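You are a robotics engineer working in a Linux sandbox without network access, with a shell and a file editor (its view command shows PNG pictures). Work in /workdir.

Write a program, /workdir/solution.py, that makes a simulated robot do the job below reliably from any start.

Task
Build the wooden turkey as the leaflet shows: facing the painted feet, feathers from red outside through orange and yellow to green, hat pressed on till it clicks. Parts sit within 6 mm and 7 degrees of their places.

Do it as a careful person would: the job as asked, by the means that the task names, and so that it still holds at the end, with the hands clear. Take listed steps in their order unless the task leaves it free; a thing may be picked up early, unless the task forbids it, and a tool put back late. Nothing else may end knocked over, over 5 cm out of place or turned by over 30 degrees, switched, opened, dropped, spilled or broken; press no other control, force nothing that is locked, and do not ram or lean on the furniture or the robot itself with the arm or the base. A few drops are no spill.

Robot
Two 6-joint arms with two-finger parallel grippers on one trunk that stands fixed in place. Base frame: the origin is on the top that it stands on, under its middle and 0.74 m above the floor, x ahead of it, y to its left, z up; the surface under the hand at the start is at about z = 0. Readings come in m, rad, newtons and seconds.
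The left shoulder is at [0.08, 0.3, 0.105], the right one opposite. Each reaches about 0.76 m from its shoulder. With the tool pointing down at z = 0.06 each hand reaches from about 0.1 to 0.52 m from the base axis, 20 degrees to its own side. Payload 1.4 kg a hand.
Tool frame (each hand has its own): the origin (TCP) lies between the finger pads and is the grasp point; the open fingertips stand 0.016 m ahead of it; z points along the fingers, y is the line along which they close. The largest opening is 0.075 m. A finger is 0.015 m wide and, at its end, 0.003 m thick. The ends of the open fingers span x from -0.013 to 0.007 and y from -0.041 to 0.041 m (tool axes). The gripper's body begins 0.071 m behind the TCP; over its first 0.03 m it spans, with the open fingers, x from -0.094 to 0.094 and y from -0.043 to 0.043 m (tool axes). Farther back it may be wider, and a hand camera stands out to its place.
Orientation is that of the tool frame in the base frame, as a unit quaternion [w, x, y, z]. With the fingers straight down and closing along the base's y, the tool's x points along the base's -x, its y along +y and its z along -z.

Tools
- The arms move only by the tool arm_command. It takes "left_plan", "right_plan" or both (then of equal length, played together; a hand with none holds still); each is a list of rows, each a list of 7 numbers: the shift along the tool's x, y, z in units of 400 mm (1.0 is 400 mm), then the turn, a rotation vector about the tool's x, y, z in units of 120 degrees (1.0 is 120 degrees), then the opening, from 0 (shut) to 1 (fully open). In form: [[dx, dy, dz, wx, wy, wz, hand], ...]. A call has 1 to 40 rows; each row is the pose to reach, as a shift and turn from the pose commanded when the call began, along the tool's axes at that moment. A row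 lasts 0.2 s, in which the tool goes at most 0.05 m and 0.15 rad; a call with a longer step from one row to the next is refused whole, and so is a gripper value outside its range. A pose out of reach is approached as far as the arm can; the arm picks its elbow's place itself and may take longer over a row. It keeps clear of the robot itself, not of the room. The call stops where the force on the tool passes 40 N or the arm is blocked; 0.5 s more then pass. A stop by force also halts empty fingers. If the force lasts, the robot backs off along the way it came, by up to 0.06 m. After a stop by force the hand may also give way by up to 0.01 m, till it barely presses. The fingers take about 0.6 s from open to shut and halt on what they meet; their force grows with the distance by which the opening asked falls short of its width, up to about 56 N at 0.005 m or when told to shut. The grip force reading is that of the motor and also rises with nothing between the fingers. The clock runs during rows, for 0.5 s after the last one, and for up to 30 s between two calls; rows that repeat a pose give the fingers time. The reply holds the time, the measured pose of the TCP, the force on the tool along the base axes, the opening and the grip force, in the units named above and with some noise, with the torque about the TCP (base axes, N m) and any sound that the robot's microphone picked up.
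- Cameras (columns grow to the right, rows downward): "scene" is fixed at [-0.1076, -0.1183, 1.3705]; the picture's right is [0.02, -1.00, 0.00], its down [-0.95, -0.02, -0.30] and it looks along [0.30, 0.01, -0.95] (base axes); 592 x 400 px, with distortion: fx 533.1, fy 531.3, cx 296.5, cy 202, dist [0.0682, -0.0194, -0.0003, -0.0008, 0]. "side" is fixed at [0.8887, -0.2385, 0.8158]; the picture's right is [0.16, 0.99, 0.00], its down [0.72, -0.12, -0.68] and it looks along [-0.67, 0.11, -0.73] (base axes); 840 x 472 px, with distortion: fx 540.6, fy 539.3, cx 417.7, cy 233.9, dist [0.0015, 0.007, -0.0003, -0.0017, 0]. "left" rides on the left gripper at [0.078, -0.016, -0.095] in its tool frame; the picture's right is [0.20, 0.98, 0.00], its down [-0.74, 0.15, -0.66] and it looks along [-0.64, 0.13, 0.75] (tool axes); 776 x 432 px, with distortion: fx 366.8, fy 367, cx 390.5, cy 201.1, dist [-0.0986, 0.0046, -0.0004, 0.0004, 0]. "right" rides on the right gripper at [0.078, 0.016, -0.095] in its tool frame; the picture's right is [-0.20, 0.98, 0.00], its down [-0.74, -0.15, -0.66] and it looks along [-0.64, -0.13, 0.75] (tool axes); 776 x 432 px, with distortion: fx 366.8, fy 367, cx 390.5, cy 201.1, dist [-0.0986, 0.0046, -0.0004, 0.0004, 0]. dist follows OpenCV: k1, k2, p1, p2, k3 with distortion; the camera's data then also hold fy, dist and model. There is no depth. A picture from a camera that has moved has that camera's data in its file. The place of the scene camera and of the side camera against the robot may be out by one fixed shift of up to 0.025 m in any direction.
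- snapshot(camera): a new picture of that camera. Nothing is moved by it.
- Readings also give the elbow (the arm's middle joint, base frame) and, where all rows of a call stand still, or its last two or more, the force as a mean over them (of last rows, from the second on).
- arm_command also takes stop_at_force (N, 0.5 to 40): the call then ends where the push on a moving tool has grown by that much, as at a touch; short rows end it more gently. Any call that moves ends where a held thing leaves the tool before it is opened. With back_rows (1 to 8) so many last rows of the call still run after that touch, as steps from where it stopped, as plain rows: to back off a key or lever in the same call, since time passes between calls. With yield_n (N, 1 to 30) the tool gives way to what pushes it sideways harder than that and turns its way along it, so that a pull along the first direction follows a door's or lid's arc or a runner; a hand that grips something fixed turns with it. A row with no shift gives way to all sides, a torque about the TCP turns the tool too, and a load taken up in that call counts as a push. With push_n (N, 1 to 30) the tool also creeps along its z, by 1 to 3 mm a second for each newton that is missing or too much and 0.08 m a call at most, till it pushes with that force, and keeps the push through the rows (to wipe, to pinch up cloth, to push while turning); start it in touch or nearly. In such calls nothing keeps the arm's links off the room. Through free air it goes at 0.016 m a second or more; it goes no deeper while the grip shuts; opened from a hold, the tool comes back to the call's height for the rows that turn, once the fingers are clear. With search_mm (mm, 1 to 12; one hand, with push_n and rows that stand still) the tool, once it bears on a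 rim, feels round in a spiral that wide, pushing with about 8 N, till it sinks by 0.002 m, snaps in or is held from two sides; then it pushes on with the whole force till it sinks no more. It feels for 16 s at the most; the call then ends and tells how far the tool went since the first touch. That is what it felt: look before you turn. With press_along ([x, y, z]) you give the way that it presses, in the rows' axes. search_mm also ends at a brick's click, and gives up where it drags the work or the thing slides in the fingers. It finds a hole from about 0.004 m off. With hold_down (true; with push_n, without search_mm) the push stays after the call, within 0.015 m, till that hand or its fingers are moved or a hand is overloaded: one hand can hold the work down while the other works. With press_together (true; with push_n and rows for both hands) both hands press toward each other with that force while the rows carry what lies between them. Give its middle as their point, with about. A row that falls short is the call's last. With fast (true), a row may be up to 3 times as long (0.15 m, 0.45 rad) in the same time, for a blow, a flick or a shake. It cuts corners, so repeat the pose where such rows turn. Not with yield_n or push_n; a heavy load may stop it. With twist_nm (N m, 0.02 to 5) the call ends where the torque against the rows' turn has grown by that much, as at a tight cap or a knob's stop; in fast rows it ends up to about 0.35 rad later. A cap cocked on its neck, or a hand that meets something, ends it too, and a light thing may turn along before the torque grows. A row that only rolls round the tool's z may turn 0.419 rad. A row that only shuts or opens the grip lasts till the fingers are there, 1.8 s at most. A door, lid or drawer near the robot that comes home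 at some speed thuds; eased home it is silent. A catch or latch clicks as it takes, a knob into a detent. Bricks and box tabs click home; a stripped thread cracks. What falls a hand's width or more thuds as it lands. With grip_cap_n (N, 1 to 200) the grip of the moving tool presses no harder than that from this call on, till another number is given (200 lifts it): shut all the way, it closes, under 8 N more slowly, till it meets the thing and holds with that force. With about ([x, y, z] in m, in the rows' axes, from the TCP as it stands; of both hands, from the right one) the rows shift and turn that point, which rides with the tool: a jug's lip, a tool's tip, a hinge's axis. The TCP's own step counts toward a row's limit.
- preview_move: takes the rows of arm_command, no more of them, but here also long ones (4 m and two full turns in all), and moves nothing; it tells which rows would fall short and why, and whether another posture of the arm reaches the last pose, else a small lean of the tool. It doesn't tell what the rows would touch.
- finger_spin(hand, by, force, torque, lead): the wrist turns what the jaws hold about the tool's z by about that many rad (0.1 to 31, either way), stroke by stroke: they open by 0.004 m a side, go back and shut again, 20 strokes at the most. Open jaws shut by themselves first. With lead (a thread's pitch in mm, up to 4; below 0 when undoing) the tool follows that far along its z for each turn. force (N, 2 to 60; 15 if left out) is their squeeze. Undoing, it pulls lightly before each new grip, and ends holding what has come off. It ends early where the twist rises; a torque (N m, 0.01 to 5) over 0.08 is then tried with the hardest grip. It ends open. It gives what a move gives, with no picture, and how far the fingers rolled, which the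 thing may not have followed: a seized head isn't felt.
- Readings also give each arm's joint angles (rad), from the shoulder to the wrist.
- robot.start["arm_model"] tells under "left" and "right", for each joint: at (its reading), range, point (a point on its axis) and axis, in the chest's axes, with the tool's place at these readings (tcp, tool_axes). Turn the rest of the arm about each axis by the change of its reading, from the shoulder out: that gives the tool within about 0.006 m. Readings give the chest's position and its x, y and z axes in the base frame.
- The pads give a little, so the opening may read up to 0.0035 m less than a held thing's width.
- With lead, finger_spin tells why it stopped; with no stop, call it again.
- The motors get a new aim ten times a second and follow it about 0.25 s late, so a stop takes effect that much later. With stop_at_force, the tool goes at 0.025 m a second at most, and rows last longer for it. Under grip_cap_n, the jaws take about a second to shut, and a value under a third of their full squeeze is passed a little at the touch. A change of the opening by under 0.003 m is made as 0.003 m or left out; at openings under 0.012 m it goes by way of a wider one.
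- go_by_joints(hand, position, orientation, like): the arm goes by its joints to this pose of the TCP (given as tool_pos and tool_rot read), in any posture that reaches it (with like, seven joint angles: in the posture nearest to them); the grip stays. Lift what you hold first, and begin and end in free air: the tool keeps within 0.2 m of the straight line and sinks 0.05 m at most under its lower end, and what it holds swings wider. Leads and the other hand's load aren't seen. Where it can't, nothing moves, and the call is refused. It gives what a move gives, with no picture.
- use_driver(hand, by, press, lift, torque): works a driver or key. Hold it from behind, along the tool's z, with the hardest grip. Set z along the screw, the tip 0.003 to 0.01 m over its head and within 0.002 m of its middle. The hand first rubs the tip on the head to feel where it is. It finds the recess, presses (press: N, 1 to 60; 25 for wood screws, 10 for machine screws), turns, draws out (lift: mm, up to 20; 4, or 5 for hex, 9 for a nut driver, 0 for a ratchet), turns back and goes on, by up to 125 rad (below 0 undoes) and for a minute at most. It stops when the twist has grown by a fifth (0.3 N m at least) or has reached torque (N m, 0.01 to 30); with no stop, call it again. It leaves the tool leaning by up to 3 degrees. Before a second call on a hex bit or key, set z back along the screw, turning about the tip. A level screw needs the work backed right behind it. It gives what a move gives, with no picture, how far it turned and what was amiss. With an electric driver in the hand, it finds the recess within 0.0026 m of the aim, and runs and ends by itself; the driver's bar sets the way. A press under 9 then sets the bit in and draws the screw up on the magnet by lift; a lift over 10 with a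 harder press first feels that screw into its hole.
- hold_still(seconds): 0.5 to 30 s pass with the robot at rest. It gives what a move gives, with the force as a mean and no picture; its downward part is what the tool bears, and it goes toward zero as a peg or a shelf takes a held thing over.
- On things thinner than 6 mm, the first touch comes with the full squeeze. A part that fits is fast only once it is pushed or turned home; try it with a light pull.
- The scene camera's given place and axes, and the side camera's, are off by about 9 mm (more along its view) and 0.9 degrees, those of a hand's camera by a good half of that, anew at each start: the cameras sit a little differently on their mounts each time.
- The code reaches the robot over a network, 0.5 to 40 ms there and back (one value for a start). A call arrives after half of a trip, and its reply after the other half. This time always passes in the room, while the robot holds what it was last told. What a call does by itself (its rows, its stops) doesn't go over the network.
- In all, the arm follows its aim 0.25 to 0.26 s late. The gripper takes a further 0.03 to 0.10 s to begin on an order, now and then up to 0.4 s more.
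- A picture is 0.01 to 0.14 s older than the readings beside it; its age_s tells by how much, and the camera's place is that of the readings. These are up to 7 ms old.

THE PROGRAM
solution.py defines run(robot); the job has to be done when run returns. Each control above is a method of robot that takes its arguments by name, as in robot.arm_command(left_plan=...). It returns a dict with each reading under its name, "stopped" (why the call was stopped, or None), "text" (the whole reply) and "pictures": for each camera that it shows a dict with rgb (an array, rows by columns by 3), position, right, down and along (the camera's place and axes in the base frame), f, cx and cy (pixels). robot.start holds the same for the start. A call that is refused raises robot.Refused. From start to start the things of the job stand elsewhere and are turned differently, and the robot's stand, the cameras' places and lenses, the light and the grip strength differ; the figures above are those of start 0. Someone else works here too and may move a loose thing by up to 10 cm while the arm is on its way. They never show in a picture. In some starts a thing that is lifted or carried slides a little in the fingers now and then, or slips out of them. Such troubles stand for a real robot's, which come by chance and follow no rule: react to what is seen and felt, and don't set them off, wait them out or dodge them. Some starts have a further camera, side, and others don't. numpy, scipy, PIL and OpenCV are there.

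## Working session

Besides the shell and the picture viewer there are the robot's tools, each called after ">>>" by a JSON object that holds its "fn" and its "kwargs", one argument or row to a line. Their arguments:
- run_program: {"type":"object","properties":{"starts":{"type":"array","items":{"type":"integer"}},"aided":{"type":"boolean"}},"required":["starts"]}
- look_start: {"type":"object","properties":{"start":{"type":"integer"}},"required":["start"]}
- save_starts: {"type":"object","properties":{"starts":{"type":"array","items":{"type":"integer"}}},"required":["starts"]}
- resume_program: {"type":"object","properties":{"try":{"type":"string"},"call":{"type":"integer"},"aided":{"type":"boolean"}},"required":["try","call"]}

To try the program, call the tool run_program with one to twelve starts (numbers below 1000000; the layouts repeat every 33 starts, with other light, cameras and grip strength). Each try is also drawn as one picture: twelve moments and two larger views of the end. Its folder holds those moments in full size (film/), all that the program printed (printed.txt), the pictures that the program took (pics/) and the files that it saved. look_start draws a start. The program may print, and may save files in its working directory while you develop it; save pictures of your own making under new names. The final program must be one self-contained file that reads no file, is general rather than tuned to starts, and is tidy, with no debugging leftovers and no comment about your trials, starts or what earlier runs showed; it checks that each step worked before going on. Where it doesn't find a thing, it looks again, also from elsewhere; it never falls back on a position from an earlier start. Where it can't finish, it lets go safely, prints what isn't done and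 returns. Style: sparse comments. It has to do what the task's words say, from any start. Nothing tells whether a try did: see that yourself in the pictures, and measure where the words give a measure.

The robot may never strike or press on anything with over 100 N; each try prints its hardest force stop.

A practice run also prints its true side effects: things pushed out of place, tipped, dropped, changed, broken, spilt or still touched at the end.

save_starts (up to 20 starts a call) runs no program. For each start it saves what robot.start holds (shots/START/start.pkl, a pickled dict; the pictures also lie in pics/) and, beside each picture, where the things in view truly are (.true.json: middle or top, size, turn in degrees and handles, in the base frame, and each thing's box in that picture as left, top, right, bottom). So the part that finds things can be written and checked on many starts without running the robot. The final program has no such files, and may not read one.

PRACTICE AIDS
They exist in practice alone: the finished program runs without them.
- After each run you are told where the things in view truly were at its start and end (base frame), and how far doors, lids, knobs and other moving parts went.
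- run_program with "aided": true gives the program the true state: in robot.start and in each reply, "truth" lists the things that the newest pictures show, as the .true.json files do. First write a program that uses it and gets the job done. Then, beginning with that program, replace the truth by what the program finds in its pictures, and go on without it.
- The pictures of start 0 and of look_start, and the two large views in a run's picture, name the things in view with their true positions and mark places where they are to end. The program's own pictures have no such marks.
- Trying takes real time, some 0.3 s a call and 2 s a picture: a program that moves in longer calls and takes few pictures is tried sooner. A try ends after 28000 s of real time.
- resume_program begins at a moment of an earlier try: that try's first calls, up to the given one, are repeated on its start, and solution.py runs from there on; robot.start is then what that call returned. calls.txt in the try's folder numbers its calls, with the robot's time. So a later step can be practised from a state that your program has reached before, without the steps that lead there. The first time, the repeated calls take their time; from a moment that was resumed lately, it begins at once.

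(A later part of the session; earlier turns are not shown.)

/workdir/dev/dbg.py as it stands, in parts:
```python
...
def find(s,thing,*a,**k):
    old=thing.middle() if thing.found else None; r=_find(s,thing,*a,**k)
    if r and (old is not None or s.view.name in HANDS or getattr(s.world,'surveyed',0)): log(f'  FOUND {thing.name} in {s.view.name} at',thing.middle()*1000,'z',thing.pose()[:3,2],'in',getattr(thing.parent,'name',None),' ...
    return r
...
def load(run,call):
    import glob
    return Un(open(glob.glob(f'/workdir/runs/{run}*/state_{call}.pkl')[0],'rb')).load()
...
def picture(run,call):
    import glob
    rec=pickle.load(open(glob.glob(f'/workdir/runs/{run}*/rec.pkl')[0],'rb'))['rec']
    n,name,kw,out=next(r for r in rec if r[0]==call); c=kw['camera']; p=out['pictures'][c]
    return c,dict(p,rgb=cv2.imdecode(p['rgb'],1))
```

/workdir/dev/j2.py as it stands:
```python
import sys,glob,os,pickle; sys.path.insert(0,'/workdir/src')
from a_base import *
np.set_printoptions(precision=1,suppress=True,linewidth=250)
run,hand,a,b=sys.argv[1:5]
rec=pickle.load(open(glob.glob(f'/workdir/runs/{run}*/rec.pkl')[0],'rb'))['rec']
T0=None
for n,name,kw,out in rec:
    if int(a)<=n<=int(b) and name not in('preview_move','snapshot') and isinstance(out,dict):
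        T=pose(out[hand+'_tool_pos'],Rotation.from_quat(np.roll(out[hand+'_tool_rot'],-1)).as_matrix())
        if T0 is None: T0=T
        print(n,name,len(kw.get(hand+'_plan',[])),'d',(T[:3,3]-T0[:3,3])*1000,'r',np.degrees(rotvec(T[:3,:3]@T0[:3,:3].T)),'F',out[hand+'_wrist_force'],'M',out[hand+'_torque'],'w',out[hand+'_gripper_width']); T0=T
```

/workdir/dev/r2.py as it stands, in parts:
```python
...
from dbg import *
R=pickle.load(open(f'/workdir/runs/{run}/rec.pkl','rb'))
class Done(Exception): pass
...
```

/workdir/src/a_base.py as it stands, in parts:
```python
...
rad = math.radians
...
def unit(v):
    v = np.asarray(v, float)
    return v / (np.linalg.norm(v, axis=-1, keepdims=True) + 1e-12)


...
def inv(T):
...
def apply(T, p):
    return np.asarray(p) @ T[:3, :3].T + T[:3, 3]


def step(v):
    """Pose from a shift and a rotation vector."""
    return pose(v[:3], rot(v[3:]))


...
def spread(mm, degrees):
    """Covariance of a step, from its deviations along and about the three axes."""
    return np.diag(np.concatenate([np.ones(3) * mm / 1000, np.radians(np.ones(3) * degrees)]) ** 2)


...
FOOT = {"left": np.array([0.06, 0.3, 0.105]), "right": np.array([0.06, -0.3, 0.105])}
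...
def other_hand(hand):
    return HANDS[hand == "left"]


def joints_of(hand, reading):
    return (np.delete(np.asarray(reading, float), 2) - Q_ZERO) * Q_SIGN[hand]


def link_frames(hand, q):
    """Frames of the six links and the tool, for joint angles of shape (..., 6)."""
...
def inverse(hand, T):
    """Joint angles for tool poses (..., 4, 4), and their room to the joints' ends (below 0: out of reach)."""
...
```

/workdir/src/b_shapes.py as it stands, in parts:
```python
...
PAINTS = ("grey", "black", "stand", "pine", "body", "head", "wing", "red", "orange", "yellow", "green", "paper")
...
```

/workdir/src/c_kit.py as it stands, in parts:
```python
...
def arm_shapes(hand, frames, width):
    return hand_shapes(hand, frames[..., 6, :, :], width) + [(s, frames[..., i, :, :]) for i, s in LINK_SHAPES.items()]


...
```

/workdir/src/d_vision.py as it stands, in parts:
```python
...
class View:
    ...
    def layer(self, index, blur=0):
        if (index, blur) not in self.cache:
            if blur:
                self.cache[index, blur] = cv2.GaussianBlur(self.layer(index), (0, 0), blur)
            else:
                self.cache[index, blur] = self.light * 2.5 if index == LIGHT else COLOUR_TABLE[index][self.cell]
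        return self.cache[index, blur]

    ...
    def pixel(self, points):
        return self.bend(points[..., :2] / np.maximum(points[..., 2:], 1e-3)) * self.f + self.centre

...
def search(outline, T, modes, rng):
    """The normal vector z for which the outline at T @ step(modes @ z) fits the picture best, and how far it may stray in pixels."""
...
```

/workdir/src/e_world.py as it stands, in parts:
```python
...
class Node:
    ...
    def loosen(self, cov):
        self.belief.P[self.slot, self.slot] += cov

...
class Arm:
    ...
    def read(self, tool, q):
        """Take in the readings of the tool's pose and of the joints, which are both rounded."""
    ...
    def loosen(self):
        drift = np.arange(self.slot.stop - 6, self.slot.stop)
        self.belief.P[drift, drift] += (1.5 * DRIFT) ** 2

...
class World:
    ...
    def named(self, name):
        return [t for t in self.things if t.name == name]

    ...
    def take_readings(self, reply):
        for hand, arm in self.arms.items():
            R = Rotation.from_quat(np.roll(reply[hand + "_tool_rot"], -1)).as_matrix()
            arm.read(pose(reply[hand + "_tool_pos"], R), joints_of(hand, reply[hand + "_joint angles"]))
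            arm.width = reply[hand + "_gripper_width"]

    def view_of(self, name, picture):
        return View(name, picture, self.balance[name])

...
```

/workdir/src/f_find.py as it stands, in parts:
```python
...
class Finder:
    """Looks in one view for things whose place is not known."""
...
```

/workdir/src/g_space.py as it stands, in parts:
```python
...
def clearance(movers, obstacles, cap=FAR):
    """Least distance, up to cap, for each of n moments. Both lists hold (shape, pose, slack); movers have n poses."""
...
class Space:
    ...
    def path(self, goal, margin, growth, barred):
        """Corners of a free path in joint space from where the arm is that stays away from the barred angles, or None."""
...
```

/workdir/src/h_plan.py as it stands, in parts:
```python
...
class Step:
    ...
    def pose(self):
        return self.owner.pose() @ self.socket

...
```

```bash
cd /workdir; dev/L 032_start6 | grep -v fingers\ [lr] | grep -B62 -A3 "wing does not go in" | cut -c1-170
```

```text
  look 267 right wing+(91/89,107,s1,x0) [6 seen]
    tip call 267 [ 0.1 -1.1  2.7] rot [-0.2 -0.2 -0.4] sd [0.5 0.2 0.2] F [2.9, 0.1, 0.5]
    tip call 269 [ 1.4 -1.  -1.3] rot [-0.  -0.2 -0.1] sd [0.6 0.5 0.4] F [2.6, -0.9, 1.6]
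    tip call 271 [ 1.5 -1.  -1.3] rot [ 0.7 -0.7  0.4] sd [0.7 0.7 0.5] F [3.6, -0.9, 2.4]
    tip call 275 [-0.1  0.   5.2] rot [ 0.4 -0.3  0.4] sd [1.8 3.1 2.3] F [2.8, 0.1, 1.3]
  look 276 right wing+(92/90,107,s1,x0) [6 seen]
    tip call 276 [-0.2 -0.2  5.9] rot [ 0.7 -0.3  0.3] sd [0.5 0.2 0.2] F [2.8, 0.1, 1.3]
    tip call 278 [-1.5  0.6  5.6] rot [ 0.6 -0.3  0.5] sd [0.6 0.3 0.3] F [1.7, 0.2, 0.2]
    tip call 280 [ 0.9 -1.   2.9] rot [ 0.3 -0.1  0. ] sd [0.6 0.4 0.3] F [2.9, -0.1, 0.6]
  look 281 right wing+(92/89,107,s1,x0) [6 seen]
    tip call 281 [ 0.9 -1.4  3. ] rot [ 0.1 -0.  -0. ] sd [0.5 0.2 0.1] F [2.9, -0.1, 0.6]
    tip call 283 [ 3.5  1.3 -0.8] rot [ 0.5 -0.7  0. ] sd [0.6 0.5 0.4] F [3.3, 0.6, 3.1]
    tip call 287 [ 1.3 -0.1  0.2] rot [-0.2  0.1 -0.4] sd [1.7 3.1 2.3] F [1.9, 0.5, 0.1]
    tip call 289 [0.8 0.5 0.2] rot [-0.1  0.1 -0.2] sd [1.7 3.1 2.3] F [3.4, 0.4, 0.2]
  look 290 right body+(38/38,86,s3,x1)(38/38,87,s3,x1)(88/86,86,s8,x0) wing+(92/91,101,s1,x0) [6 seen]
    tip call 290 [1.6 0.6 0.6] rot [ 0.4  0.4 -0.3] sd [0.6 0.3 0.2] F [3.4, 0.4, 0.2]
    tip call 292 [-0.7  2.5  2.6] rot [ 0.4  0.2 -0.1] sd [0.7 0.5 0.4] F [3.7, 0.2, 0.9]
  look 293 right wing+(94/91,107,s1,x1) [6 seen]
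    tip call 293 [-0.8  2.4  2.3] rot [-0.   0.3  0.1] sd [0.6 0.2 0.1] F [3.7, 0.2, 0.9]
    tip call 295 [-0.7  0.5  1.7] rot [-0.1  0.3 -0.1] sd [0.6 0.3 0.2] F [3.9, 1.0, 1.4]
  look 296 right wing+(90/87,107,s1,x1) [6 seen]
    tip call 296 [-0.6  0.5  1.9] rot [-0.1  0.4 -0.2] sd [0.6 0.2 0.1] F [3.9, 1.0, 1.4]
    tip call 298 [-1.1  0.5 -2.3] rot [ 0.2  0.1 -0.1] sd [0.6 0.5 0.4] F [3.3, 0.5, 1.2]
    tip call 300 [-1.3  0.6 -2.8] rot [ 0.4 -0.5  0.1] sd [0.7 0.6 0.5] F [3.5, -0.1, 2.2]
    tip call 304 [ 1.  -0.6  3. ] rot [-0.2 -0.2 -0.3] sd [1.8 3.1 2.3] F [3.1, 0.0, 1.1]
  look 305 right wing+(90/87,107,s1,x0) [6 seen]
    tip call 305 [ 0.6 -0.4  3.2] rot [-0.  -0.1 -0.5] sd [0.6 0.2 0.1] F [3.1, 0.0, 1.1]
    tip call 307 [ 0.9 -0.7 -0.9] rot [ 0.4 -0.6 -0. ] sd [0.7 0.6 0.5] F [4.2, -0.6, 1.1]
    tip call 311 [ 1.  -0.5  4.2] rot [-0.2 -0.3 -0. ] sd [1.8 3.1 2.3] F [2.7, 0.3, 0.7]
  look 312 right wing+(90/90,107,s1,x0) [6 seen]
    tip call 312 [ 1.  -0.5  4.3] rot [-0.1 -0.2 -0.2] sd [0.6 0.2 0.1] F [2.7, 0.3, 0.7]
    tip call 314 [ 1.2 -0.2 -1. ] rot [ 0.2 -0.2  0.1] sd [0.7 0.5 0.4] F [3.2, -1.6, 2.2]
    tip call 316 [ 1.9  0.7 -1.2] rot [ 0.5 -1.4 -0.1] sd [0.7 0.6 0.6] F [3.4, -0.7, 1.9]
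    tip call 320 [ 1.1 -0.   2.1] rot [ 0.1 -0.2 -0.3] sd [1.8 3.1 2.3] F [2.5, 0.6, 1.1]
  look 321 right wing+(92/90,107,s1,x0) [6 seen]
    tip call 321 [-0.3  0.   1.2] rot [ 0.  -0.9  0. ] sd [0.6 0.2 0.1] F [2.5, 0.6, 1.1]
    tip call 323 [-0.2  0.2 -1.6] rot [ 0.2 -0.4  0.1] sd [0.6 0.4 0.3] F [1.5, -0.4, 2.3]
    tip call 325 [ 2.   1.6 -2.1] rot [ 0.5 -0.8  0.2] sd [0.6 0.5 0.4] F [2.6, -1.0, 3.2]
    tip call 329 [-1.8  1.4  3.4] rot [ 0.1 -0.1  0.5] sd [1.8 3.1 2.3] F [2.7, 0.1, 1.1]
  look 330 right wing+(94/92,107,s1,x1) [6 seen]
    tip call 330 [-1.6  1.9  4.7] rot [ 0.2  0.1 -0.1] sd [0.7 0.2 0.2] F [2.7, 0.1, 1.1]
    tip call 332 [ 0.5  1.3 -0.5] rot [ 0.2 -0.1 -0.3] sd [0.8 0.5 0.4] F [3.3, 0.3, 1.5]
    tip call 336 [ 1.4 -2.1  0.9] rot [-0.2  0.1 -0.1] sd [1.8 3.1 2.3] F [2.3, 0.6, 1.1]
  look 337 right wing+(92/87,107,s1,x1) [6 seen]
    tip call 337 [ 0.2 -2.3  0.1] rot [-0.2 -0.5  0.1] sd [0.6 0.2 0.1] F [2.3, 0.6, 1.1]
    tip call 339 [ 1.  -2.3 -1.5] rot [ 0.1 -0.3 -0.3] sd [0.6 0.3 0.2] F [-0.4, -1.1, 3.1]
    tip call 341 [ 1.  -2.4 -1.7] rot [ 0.4 -0.8 -0.1] sd [0.6 0.5 0.4] F [3.1, -1.0, 1.9]
    tip call 345 [-1.3 -0.3  6.4] rot [ 0.3 -0.4  0.3] sd [1.8 3.1 2.3] F [1.8, 0.1, 1.4]
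  look 346 right wing+(92/91,107,s1,x1) [6 seen]
    tip call 346 [-1.1  0.   7.4] rot [ 0.4 -0.  -0.2] sd [0.7 0.2 0.2] F [1.8, 0.1, 1.4]
    tip call 348 [1.4 0.1 2.7] rot [ 0.1  0.1 -0. ] sd [0.7 0.5 0.4] F [4.2, 0.1, 1.3]
  look 349 right wing+(91/86,107,s1,x1) [6 seen]
    tip call 349 [ 1.5 -0.4  2.7] rot [ 0.   0.2 -0.1] sd [0.6 0.2 0.1] F [4.2, 0.1, 1.3]
    tip call 351 [ 1.7 -0.2 -0.8] rot [-0.1 -0.2 -0.1] sd [0.6 0.4 0.4] F [2.8, -0.7, 2.9]
    tip call 355 [0.9 0.7 0.2] rot [-0.1  0.2  0. ] sd [1.7 3.1 2.3] F [3.1, 0.4, 0.5]
  look 356 right body?(45/45,87,s3,x2)(44/44,87,s3,x2)(60/57,88,s8,x1) wing+(91/87,102,s1,x0) [5 seen]
    tip call 356 [0.9 0.8 0.5] rot [-0.1  0.2  0.1] sd [0.8 0.7 0.4] F [3.1, 0.4, 0.5]
    tip call 358 [ 0.3  1.3 -0.6] rot [ 0.3 -0.7  0.1] sd [0.9 0.8 0.6] F [4.0, 0.0, 1.4]
    tip call 362 [-1.7  1.1  3.1] rot [ 0.3 -0.1  0.2] sd [1.8 3.2 2.3] F [2.6, 0.9, 0.3]
  look 363 right wing+(94/91,107,s1,x1) [6 seen]
    tip call 363 [-1.   1.1  3.2] rot [0.6 0.1 0.2] sd [0.6 0.2 0.2] F [2.6, 0.9, 0.3]
    tip call 365 [-1.   1.9 -0.7] rot [ 0.4 -0.3  0.1] sd [0.7 0.4 0.4] F [2.2, -0.8, 2.7]
!!! MISHAP call 367 the wing does not go in
 > recover call 367 [('hat', 1, True)]
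  look 370 right wing+(91/90,107,s1,x0) [6 seen]
 > overview call 370 
```

```bash
cd /workdir; dev/L 032_start6 | grep -v fingers\ [lr] | sed -n '/step 5 hat/,$p' | head -50 | cut -c1-220; dev/M 032_start6 3 0.45 $(ls runs/032_start6/v05[4-9]* runs/032_start6/v060* | sed 's/.*v0\([0-9]*\)_.*/\1/' | head -9)
```

```text
=== step 5 hat call 543 t=570.4 real 735
 > pick call 543 hat [ 190.2 -238.2   14.5] right at [ 0.  0. 21.] z[ 7.  0. -7.] w28 open57 cost0.6 
  PREVIEW right hand would fall short: row 15, 16 (row 15: the arm would meet the robot's body; short by 0.011 m and 0.052 rad; no clear posture reaches the last pose from here; it does with the tool 
  PREVIEW right hand would fall short: row 15, 16 (row 15: the arm would meet the robot's body; short by 0.011 m and 0.052 rad; no clear posture reaches the last pose from here; it does with the tool 
  PREVIEW right hand would fall short: row 18, 19, 20 (row 18: the arm would meet the robot's body; short by 0.007 m and 0.035 rad; no clear posture reaches the last pose from here; it does with the t
  PREVIEW right hand would fall short: row 35, 36, 37 (row 35: the arm would meet the robot's body; short by 0.01 m and 0.035 rad; no clear posture reaches the last pose from here; it does with the to
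  PREVIEW right hand would fall short: row 23, 24, 25 (row 23: the arm would meet the robot's body; short by 0.011 m and 0.087 rad; no clear posture reaches the last pose from here; it does with the t
  PREVIEW right hand would fall short: row 25, 26, 27, 28, 29, 30, 31, 32, 33, 34 (row 25: the arm would meet the robot's body; short by 0.009 m and 0.052 rad; no clear posture reaches the last pose f
!!! MISHAP call 551 no free way for the right arm
 > recover call 551 []
=== step 5 hat call 551 t=572.5 real 739
 > pick call 551 hat [ 190.2 -238.2   14.5] right at [ 0.  0. 21.] z[ 5.  0. -9.] w28 open57 cost0.6 
  PREVIEW right hand would fall short: row 23, 24, 25 (row 23: the arm would meet the robot's body; short by 0.008 m and 0.035 rad; no clear posture reaches the last pose from here; it does with the t
  PREVIEW right hand would fall short: row 23, 24, 25 (row 23: the arm would meet the robot's body; short by 0.008 m and 0.035 rad; no clear posture reaches the last pose from here; it does with the t
  PREVIEW right hand would fall short: row 27, 28 (row 27: the arm would meet the robot's body; short by 0.01 m and 0.052 rad; no clear posture reaches the last pose from here; it does with the tool t
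  PREVIEW right hand would fall short: row 27, 28 (row 27: the arm would meet the robot's body; short by 0.01 m and 0.052 rad; no clear posture reaches the last pose from here; it does with the tool t
  PREVIEW right hand would fall short: row 36, 37 (row 36: the arm would meet the robot's body; short by 0.008 m and 0.052 rad; no clear posture reaches the last pose from here; it does with the tool 
  PREVIEW right hand would fall short: row 7, 8, 9 (row 7: the arm would meet the robot's body; short by 0.006 m and 0.035 rad; no clear posture reaches the last pose from here; it does with the tool 
!!! MISHAP call 559 no free way for the right arm
 > recover call 559 []
=== step 5 hat call 559 t=583.2 real 746
 > pick call 559 hat [ 190.2 -238.2   14.5] right at [ 0.  0. 21.] z[ 5.  0. -9.] w28 open57 cost0.9 
  look 562 right stand+(44/41,131,s2,x3)(70/62,132,s0,x11)(73/65,128,s8,x8) [8 seen]
  PREVIEW right hand would fall short: row 4, 5, 6, 7 (row 4: the arm would meet the robot's body; short by 0.01 m and 0.017 rad; no clear posture reaches the last pose from here; it does with the too
!!! MISHAP call 563 the right arm cannot follow the way planned
 > recover call 563 []
=== step 5 hat call 565 t=588.5 real 751
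 > pick call 565 hat [ 189.5 -238.6   14.5] right at [ 0.  0. 21.] z[ 5.  0. -9.] w28 open57 cost1.1 
  PREVIEW right hand would fall short: row 23, 24, 25 (row 23: the arm would meet the robot's body; short by 0.007 m and 0.035 rad; no clear posture reaches the last pose from here; it does with the t
  PREVIEW right hand would fall short: row 28, 29 (row 28: the arm would meet the robot's body; short by 0.011 m and 0.017 rad; no clear posture reaches the last pose from here; it does with the tool 
  PREVIEW right hand would fall short: row 25, 26 (row 25: the arm would meet the robot's body; short by 0.009 m and 0.017 rad; no clear posture reaches the last pose from here; it does with the tool 
  PREVIEW right hand would fall short: row 25, 26 (row 25: the arm would meet the robot's body; short by 0.009 m and 0.017 rad; no clear posture reaches the last pose from here; it does with the tool 
  PREVIEW right hand would fall short: row 32, 33 (row 32: the arm would meet the robot's body; short by 0.01 m and 0.017 rad; no clear posture reaches the last pose from here; it does with the tool t
  PREVIEW right hand would fall short: row 3, 4 (row 3: the arm would meet the robot's body; short by 0.011 m and 0.017 rad; no clear posture reaches the last pose from here; it does with the tool tur
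!!! MISHAP call 573 no free way for the right arm
 > recover call 573 []
=== step 5 hat call 573 t=598.6 real 760
 > pick call 573 hat [ 189.5 -238.6   14.5] right at [ 0.  0. 21.] z[ 5.  0. -9.] w28 open57 cost1.5 
  look 576 right  [4 seen]
  look 579 right  [4 seen]
!!! MISHAP call 583 the fingers shut to 42 mm on the hat
 > recover call 583 [('hat', 1, True)]
 > overview call 587 
  look 592 scene  [15 seen]
  look 593 side orange?(100/100,10,s0,x0)(100/100,10,s0,x0)(100/100,10,s1,x0) [13 seen]
 > confirm call 593 []
=== step 5 hat call 593 t=619.9 real 779
 > pick call 593 hat [ 189.2 -237.6   14.6] right at [ 0.  0. 21.] z[ 5.  0. -9.] w28 open57 cost1.7 
  look 596 right hat+(60/56,148,s2,x6)(60/55,148,s1,x7)(60/56,148,s12,x1) [6 seen]
  look 599 right stand?(86/24,78,s1,x5)(83/26,78,s1,x4)(73/73,74,s6,x1) hat?(48/41,155,s2,x7)(47/40,155,s1,x12)(13/13,157,s14,x8) [3 seen]ls: cannot access 'runs/032_start6/v060*': No such file or directory
```

View /tmp/m.jpg

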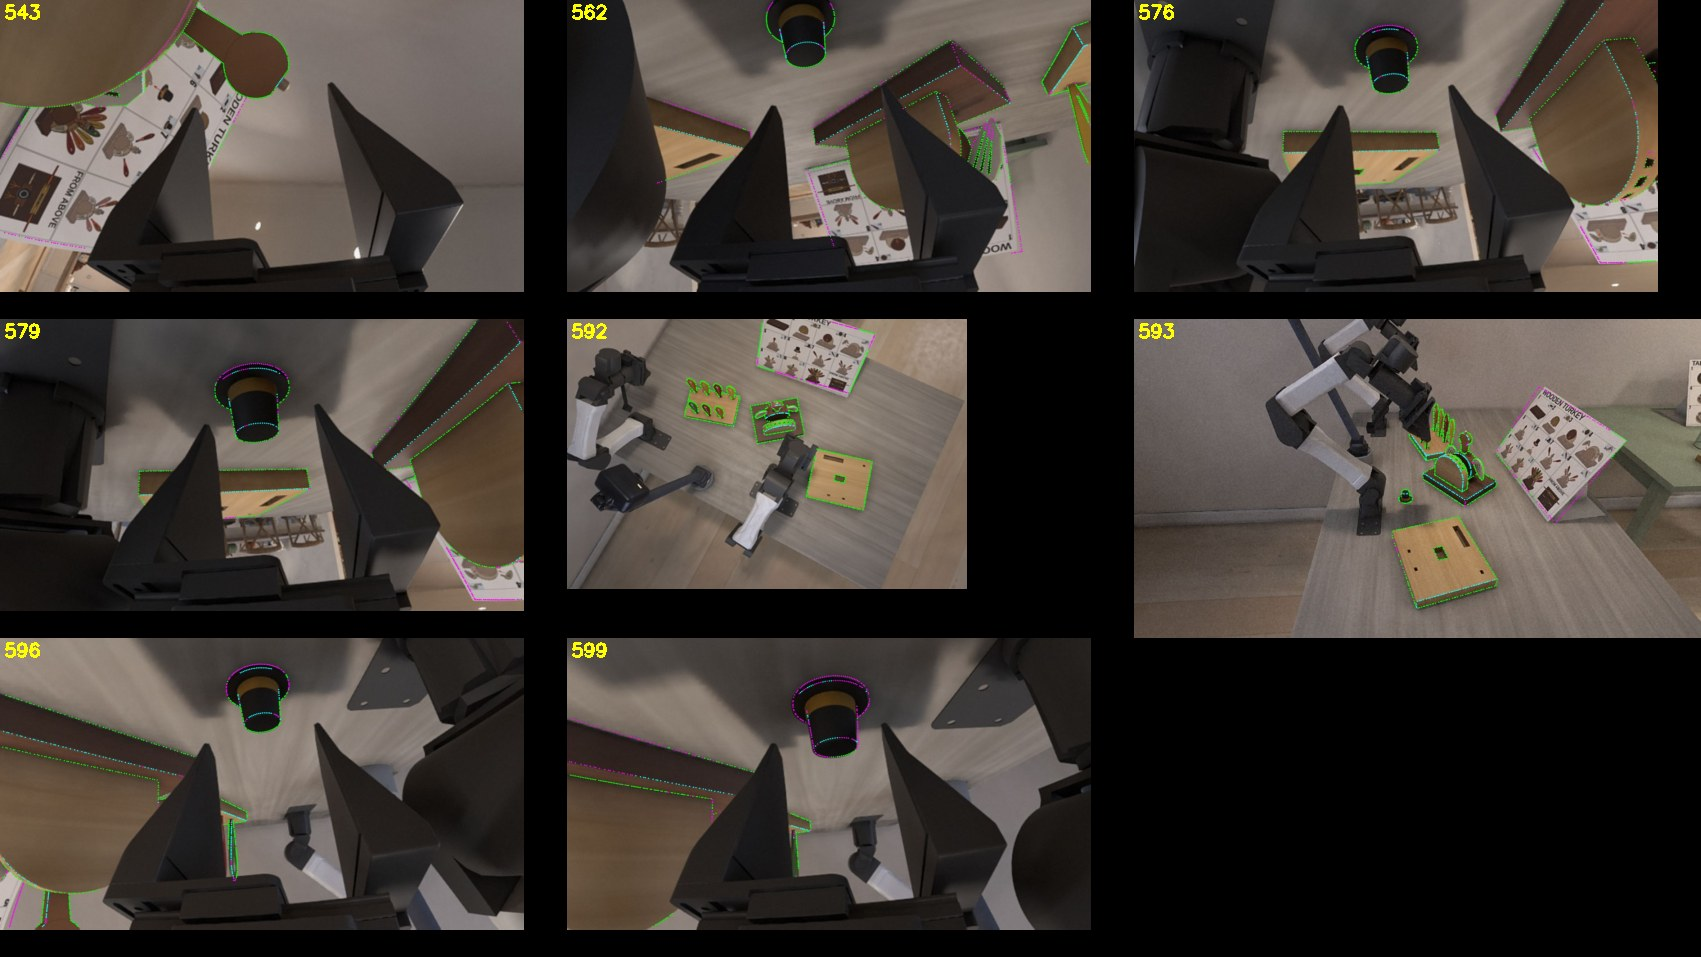

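```bash
cd /workdir; cat > dev/j7.py <<'E'
import os,sys,glob; os.chdir('/tmp'); sys.path.insert(0,'/workdir/dev')
from dbg import *
for d in sorted(glob.glob('/workdir/runs/'+sys.argv[1]+'*')):
    rec=pickle.load(open(d+'/rec.pkl','rb'))['rec']; aim={}; last=None
    for n,name,kw,out in rec:
        if not isinstance(out,dict): continue
        if name=='go_by_joints': aim[kw['hand']]=pose(kw['position'],Rotation.from_quat(np.roll(kw['orientation'],-1)).as_matrix())
        if name in('arm_command','preview_move'):
            hand=next(iter(kw)).split('_')[0]
            P=np.array([aim[hand]@step(np.array(r[:6])*([0.4]*3+[rad(120)]*3)) for r in kw[hand+'_plan']])
            if name=='arm_command': aim[hand]=P[-1]; last=out; continue
            m=re.search(r'fall short: row (\d+).*?\(row \d+: ([^;]*); short by ([\d.]+)',out['text'])
            if m:
                k=int(m[1])-1; q=inverse(hand,P[max(k-1,0):k+1])[0]; fr=link_frames(hand,q); sh=[(s,T,0) for s,T in arm_shapes(hand,fr,last[hand+'_gripper_width'])]
                oh=other_hand(hand); osh=[(s,T,0) for s,T in arm_shapes(oh,link_frames(oh,joints_of(oh,last[oh+'_joint angles'])),0.05)]
                c=lambda a,b:(clearance(a,b,0.1)*1000).round()
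                print(d[-10:],n,hand,m[2][:38],m[3],'q',(q[-1]*100).round(),'cam-l1',c(sh[7:8],[sh[8]]),'cam-ft',c(sh[7:8],[(FOOT_SHAPE,pose(FOOT[hand]),0)]),'palm-l1',c(sh[:7]+sh[10:],[sh[8]]),'palm-ft',c(sh[:7]+sh[10:],[(FOOT_SHAPE,pose(FOOT[hand]),0)]),'cam-l2',c(sh[7:8],[sh[9]]),'oth',c(sh,osh),'pole',c(sh,[(POLE,np.eye(4),0)]))
E
python3 dev/j7.py 032 | cut -c1-260; python3 dev/j2.py 032_start6 right 574 606 | cut -c1-140
```

```text
032_start6 546 right the arm would meet the robot's body 0.011 q [ -35.  -64.  253.  138.  -78. -167.] cam-l1 [53. 46.] cam-ft [12.  4.] palm-l1 [26. 11.] palm-ft [12. -3.] cam-l2 [76. 78.] oth [100. 100.] pole [100. 100.]
032_start6 547 right the arm would meet the robot's body 0.011 q [ -35.  -64.  253.  138.  -78. -167.] cam-l1 [53. 46.] cam-ft [12.  4.] palm-l1 [26. 11.] palm-ft [12. -3.] cam-l2 [76. 78.] oth [100. 100.] pole [100. 100.]
032_start6 548 right the arm would meet the robot's body 0.007 q [ -34.  -64.  253.  135.  -79. -164.] cam-l1 [58. 48.] cam-ft [17.  5.] palm-l1 [34. 14.] palm-ft [19.  1.] cam-l2 [75. 78.] oth [100. 100.] pole [100. 100.]
032_start6 549 right the arm would meet the robot's body 0.01 q [ -33.  -64.  254.  133.  -79. -165.] cam-l1 [66. 52.] cam-ft [25.  9.] palm-l1 [35. 17.] palm-ft [17.  3.] cam-l2 [75. 77.] oth [100. 100.] pole [100. 100.]
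032_start6 550 right the arm would meet the robot's body 0.011 q [ -34.  -68.  255.  133.  -79. -162.] cam-l1 [54. 49.] cam-ft [9. 5.] palm-l1 [24. 16.] palm-ft [4. 0.] cam-l2 [76. 78.] oth [100. 100.] pole [100. 100.]
032_start6 551 right the arm would meet the robot's body 0.009 q [ -29.  -47.  263.  129.  -95. -167.] cam-l1 [52. 50.] cam-ft [-7. -8.] palm-l1 [16. 13.] palm-ft [ 3. -3.] cam-l2 [74. 74.] oth [100. 100.] pole [100. 100.]
032_start6 552 right the arm would meet the robot's body 0.008 q [ 96. -59. 246. 131.  51. 148.] cam-l1 [87. 74.] cam-ft [62. 53.] palm-l1 [45. 26.] palm-ft [10. -5.] cam-l2 [75. 79.] oth [100. 100.] pole [80. 93.]
032_start6 553 right the arm would meet the robot's body 0.008 q [ 96. -59. 246. 131.  51. 148.] cam-l1 [87. 74.] cam-ft [62. 53.] palm-l1 [45. 26.] palm-ft [10. -5.] cam-l2 [75. 79.] oth [100. 100.] pole [80. 93.]
032_start6 554 right the arm would meet the robot's body 0.01 q [ 98. -59. 246. 134.  53. 149.] cam-l1 [82. 72.] cam-ft [58. 52.] palm-l1 [37. 22.] palm-ft [ 4. -8.] cam-l2 [77. 79.] oth [100. 100.] pole [85. 96.]
032_start6 555 right the arm would meet the robot's body 0.01 q [ 98. -59. 246. 134.  53. 149.] cam-l1 [82. 72.] cam-ft [58. 52.] palm-l1 [37. 22.] palm-ft [ 4. -8.] cam-l2 [77. 79.] oth [100. 100.] pole [85. 96.]
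032_start6 556 right the arm would meet the robot's body 0.008 q [ 98. -59. 246. 134.  53. 149.] cam-l1 [80. 72.] cam-ft [57. 52.] palm-l1 [34. 22.] palm-ft [ 2. -8.] cam-l2 [77. 79.] oth [100. 100.] pole [87. 96.]
032_start6 559 right the arm would meet the robot's body 0.006 q [ 96. -59. 247. 131.  51. 148.] cam-l1 [82. 75.] cam-ft [58. 54.] palm-l1 [36. 27.] palm-ft [ 4. -4.] cam-l2 [77. 78.] oth [100. 100.] pole [86. 92.]
032_start6 563 right the arm would meet the robot's body 0.01 q [ 68. -82. 267.  98.  33.  60.] cam-l1 [23. 26.] cam-ft [10.  8.] palm-l1 [33. 37.] palm-ft [14. 14.] cam-l2 [74. 73.] oth [100. 100.] pole [100. 100.]
032_start6 566 right the arm would meet the robot's body 0.007 q [  -6.  -56.  246.  135.  -52. -164.] cam-l1 [61. 58.] cam-ft [41. 35.] palm-l1 [38. 26.] palm-ft [20.  9.] cam-l2 [79. 78.] oth [100. 100.] pole [100. 100.]
032_start6 567 right the arm would meet the robot's body 0.011 q [  -8.  -57.  248.  135.  -51. -167.] cam-l1 [65. 58.] cam-ft [43. 33.] palm-l1 [34. 22.] palm-ft [18.  5.] cam-l2 [77. 78.] oth [100. 100.] pole [100. 100.]
032_start6 568 right the arm would meet the robot's body 0.009 q [  -6.  -57.  248.  132.  -53. -164.] cam-l1 [64. 60.] cam-ft [40. 35.] palm-l1 [29. 26.] palm-ft [13.  9.] cam-l2 [78. 78.] oth [100. 100.] pole [100. 100.]
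032_start6 569 right the arm would meet the robot's body 0.009 q [  -6.  -57.  248.  132.  -53. -164.] cam-l1 [64. 60.] cam-ft [40. 35.] palm-l1 [29. 26.] palm-ft [13.  9.] cam-l2 [78. 78.] oth [100. 100.] pole [100. 100.]
032_start6 570 right the arm would meet the robot's body 0.01 q [  -6.  -57.  248.  132.  -53. -164.] cam-l1 [67. 60.] cam-ft [45. 35.] palm-l1 [32. 26.] palm-ft [17.  9.] cam-l2 [78. 78.] oth [100. 100.] pole [100. 100.]
032_start6 573 right the arm would meet the robot's body 0.011 q [  -6.  -57.  248.  132.  -53. -164.] cam-l1 [66. 60.] cam-ft [43. 35.] palm-l1 [31. 26.] palm-ft [16.  9.] cam-l2 [78. 78.] oth [100. 100.] pole [100. 100.]
032_start6 636 right the arm would meet the robot's body 0.006 q [107. -53. 248. 138.  72.  99.] cam-l1 [5. 6.] cam-ft [-3. -6.] palm-l1 [17. 14.] palm-ft [15. 11.] cam-l2 [80. 80.] oth [100. 100.] pole [100. 100.]
032_start6 637 right the arm would meet the robot's body 0.006 q [107. -53. 248. 138.  72.  99.] cam-l1 [5. 6.] cam-ft [-3. -6.] palm-l1 [17. 14.] palm-ft [15. 11.] cam-l2 [80. 80.] oth [100. 100.] pole [100. 100.]
032_start6 638 right the arm would meet the robot's body 0.005 q [107. -53. 248. 138.  72.  99.] cam-l1 [2. 6.] cam-ft [ 3. -6.] palm-l1 [28. 14.] palm-ft [26. 11.] cam-l2 [79. 80.] oth [100. 100.] pole [100. 100.]
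032_start6 639 right the arm would meet the robot's body 0.005 q [107. -53. 248. 138.  72.  99.] cam-l1 [2. 6.] cam-ft [ 3. -6.] palm-l1 [28. 14.] palm-ft [26. 11.] cam-l2 [79. 80.] oth [100. 100.] pole [100. 100.]
032_start6 640 right the arm would meet the robot's body 0.005 q [107. -53. 248. 138.  72.  99.] cam-l1 [6. 6.] cam-ft [-1. -6.] palm-l1 [22. 14.] palm-ft [19. 11.] cam-l2 [80. 80.] oth [100. 100.] pole [100. 100.]
032_start6 641 right the arm would meet the robot's body 0.004 q [107. -53. 248. 138.  72.  99.] cam-l1 [5. 6.] cam-ft [-3. -6.] palm-l1 [17. 14.] palm-ft [16. 11.] cam-l2 [80. 80.] oth [100. 100.] pole [100. 100.]
575 arm_command 29 d [0. 0. 0.] r [0. 0. 0.] F [0.5, 0.8, 1.2] M [-0.08, 0.02, 0.03] w 0.0579
578 arm_command 5 d [  9.8 -11.8 -30.8] r [ 0.6  0.9 -0.2] F [-0.5, 2.3, 1.0] M [0.05, 0.0, 0.0] w 0.0579
581 arm_command 5 d [  2.1  -7.1 -18.6] r [-0.3  0.8 -0.4] F [-0.8, 1.1, 1.0] M [0.01, 0.01, 0.0] w 0.0579
583 arm_command 3 d [ 0.1  0.3 -0.1] r [ 0.  -0.1  0.4] F [-1.0, 0.2, 4.9] M [0.05, 0.0, 0.01] w 0.0418
585 arm_command 3 d [-0.3 -0.5 -0.4] r [-0.3  0.4 -0.1] F [0.3, 0.3, 1.1] M [0.03, 0.02, 0.0] w 0.0578
587 arm_command 9 d [-8.6 20.9 52.7] r [ 1.  -3.1 -0.3] F [-0.5, -1.7, -1.0] M [0.01, -0.04, 0.02] w 0.0578
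589 arm_command 0 d [0.1 0.2 0.3] r [ 0.1 -0.   0. ] F [0.1, -0.9, -0.3] M [0.01, -0.07, 0.01] w 0.0578
591 arm_command 9 d [ 63.8 -73.9 187.2] r [ -2.2 -13.3  46.7] F [0.5, 1.4, -1.7] M [0.0, 0.04, -0.06] w 0.0578
595 arm_command 16 d [ -52.9   43.4 -190.4] r [ -6.3  13.  103.1] F [1.3, -0.1, 0.6] M [-0.06, -0.01, -0.02] w 0.0578
598 arm_command 5 d [  0.1  18.4 -30.3] r [-0.4 -1.4  1.2] F [1.7, -1.5, -0.1] M [-0.04, 0.0, 0.04] w 0.0578
601 arm_command 5 d [ -4.2   6.8 -19.2] r [-0.8  0.6 -0.3] F [0.8, -1.2, 1.0] M [0.04, 0.04, -0.03] w 0.0578
603 arm_command 3 d [-0.7  1.1 -0.3] r [0.3 0.5 0. ] F [-0.7, -0.2, 0.9] M [0.0, 0.02, 0.0] w 0.0
605 arm_command 3 d [ 0.1 -0.1 -0.3] r [ 0.1 -0.  -0.2] F [1.8, 0.4, 0.8] M [0.04, 0.03, 0.02] w 0.0573
```

```bash
cd /workdir; grep -n "^PAINTS" -A2 src/b_shapes.py; sed -n 45,94p src/b_shapes.py; cat > /tmp/a.py <<'E'
import os,sys; os.chdir('/tmp'); sys.path.insert(0,'/workdir/dev')
from dbg import *
tiles=[]
for run,st,call in (('032_start6','583r',579),('032_start2','340r',340),('032_start2','378r',378)):
    b=load(run,st); w=b.world; v=w.view_of(*picture(run,call)); t=w.named('hat')[0]
    if '2' in run[-1]: Finder(w,v).find(t)
    else:
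        t.loosen(spread(5,0)); w.arms['right'].loosen(); 
        # camera pose at the time of the picture
        rec=pickle.load(open(f'/workdir/runs/{run}/rec.pkl','rb'))['rec']; w.take_readings(next(r[3] for r in rec if r[0]==578)); Finder(w,v).find(t)
    T=inv(w.cameras[v.name].pose())@t.pose(); eye=inv(T)[:3,3]; d=unit(eye*[1,1,0])
    zs=np.arange(2,30,1.0); P=apply(T,np.array([(14.6-2.6*(z-3)/26.7)*d+z*Z for z in zs])/1000); px=v.pixel(P)
    rgb=v.read(v.rgb,px); print(run,[(int(z),*map(int,c)) for z,c in zip(zs,rgb)][:14])
    print({p:round(float(v.read(v.layer(i),px[3:7]).mean()),2) for i,p in enumerate(PAINTS)})
    c=px.mean(0).astype(int); tiles.append(cv2.resize(v.rgb[max(c[1]-70,0):max(c[1]-70,0)+140,c[0]-70:c[0]+70,::-1],None,fx=3,fy=3,interpolation=cv2.INTER_CUBIC))
cv2.imwrite('/tmp/m.jpg',np.clip(np.hstack(tiles)*1.4,0,255).astype(np.uint8))
E
python3 /tmp/a.py
```

```text
6:PAINTS = ("grey", "black", "stand", "pine", "body", "head", "wing", "red", "orange", "yellow", "green", "paper")
7-SHARP, SMOOTH, MARK = range(3)
8-
            chosen.append(pool[0])
            near = spacing * (0.4 if len(chosen) < min(len(self.corners), 10) else 0.9)
            pool = pool[((pool - pool[0]) ** 2).sum(1) > near ** 2]
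        return np.array(chosen)

    def distance(self, points, cap):
        """At most the points' distances from the solid (below 0 inside); rough beyond cap."""
        out = np.abs(points - self.middle) - self.half
        out = np.sqrt((np.maximum(out, 0) ** 2).sum(-1))
        near = out < cap
        planes = (points[near] @ self.normals.T + self.offsets).max(-1)
        out[near] = np.where(planes < 0, planes, np.maximum(planes, out[near]))
        return out


class Shape:
    """Convex solids (given in mm), with sample points on the edges that a camera can see."""

    def __init__(self):
        self.solids, self.rows, self.bare = [], [], []

    def edge(self, a, b, n1, n2, w1, w2, kind, paint, tone=0):
        count = max(1, round(np.linalg.norm(b - a) / 0.001))
        points = a + (np.arange(count)[:, None] + 0.5) / count * (b - a)
        rest = np.concatenate([(b - a) / count, n1, n2, w1, w2, [kind, paint, tone, len(self.solids) - 1]])
        self.rows.append(np.hstack([points, np.tile(rest, (count, 1))]))

    def add(self, points, paint="black", seen=True):
        solid = Solid(np.asarray(points, float) / 1000, paint)
        self.solids.append(solid)
        for a, b, f1, f2 in solid.edges() if seen else ():
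            n1, n2 = solid.normals[f1], solid.normals[f2]
            self.edge(a, b, n1, n2, solid.across(f1, a, b), solid.across(f2, a, b),
                      SHARP if n1 @ n2 < 0.5 else SMOOTH, solid.paint)
        return self

    def mark(self, T, outline, tone, width=None):
        """A darker (tone -1) or lighter (+1) patch in the x-y plane of T."""
        points = apply(T, np.column_stack([np.asarray(outline) / 1000, np.zeros(len(outline))]))
        for a, b in zip(points, np.roll(points, -1, 0)):
            side = np.cross(T[:3, 2], unit(b - a))
            reach = (points - a) @ side
            reach = reach[np.abs(reach).argmax()]
            inward = side * (reach if width is None else math.copysign(width / 1000, reach))
            self.edge(a, b, T[:3, 2], T[:3, 2], inward, inward, MARK, self.solids[0].paint, tone)
        return self

    def done(self, spacing=None):
        rows = np.concatenate([np.zeros((0, 22))] + self.rows)
        for i, solid in enumerate(self.solids):
032_start6 [(2, 7, 6, 6), (3, 9, 7, 4), (4, 39, 28, 14), (5, 52, 38, 17), (6, 53, 38, 16), (7, 57, 41, 17), (8, 58, 41, 18), (9, 61, 44, 19), (10, 62, 45, 19), (11, 63, 45, 21), (12, 32, 23, 13), (13, 15, 14, 15), (14, 16, 15, 16), (15, 16, 16, 16)]
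{'grey': 0.0, 'black': 0.0, 'stand': 0.0, 'pine': 0.01, 'body': 0.0, 'head': 0.0, 'wing': 0.0, 'red': 0.0, 'orange': 0.02, 'yellow': 0.92, 'green': 0.04, 'paper': 0.0}
032_start2 [(2, 42, 40, 40), (3, 43, 38, 31), (4, 37, 26, 11), (5, 42, 28, 10), (6, 44, 28, 10), (7, 50, 35, 13), (8, 54, 37, 15), (9, 54, 37, 14), (10, 57, 39, 16), (11, 48, 36, 21), (12, 13, 11, 9), (13, 15, 14, 14), (14, 14, 12, 14), (15, 15, 14, 14)]
{'grey': 0.0, 'black': 0.0, 'stand': 0.0, 'pine': 0.0, 'body': 0.0, 'head': 0.02, 'wing': 0.0, 'red': 0.0, 'orange': 0.1, 'yellow': 0.85, 'green': 0.02, 'paper': 0.0}
032_start2 [(2, 42, 41, 40), (3, 45, 38, 32), (4, 42, 31, 13), (5, 48, 35, 14), (6, 50, 35, 14), (7, 54, 39, 17), (8, 57, 40, 18), (9, 61, 43, 19), (10, 65, 45, 20), (11, 56, 43, 25), (12, 18, 16, 14), (13, 18, 19, 19), (14, 18, 17, 18), (15, 19, 17, 18)]
{'grey': 0.0, 'black': 0.0, 'stand': 0.0, 'pine': 0.01, 'body': 0.0, 'head': 0.02, 'wing': 0.0, 'red': 0.0, 'orange': 0.07, 'yellow': 0.89, 'green': 0.02, 'paper': 0.0}
```

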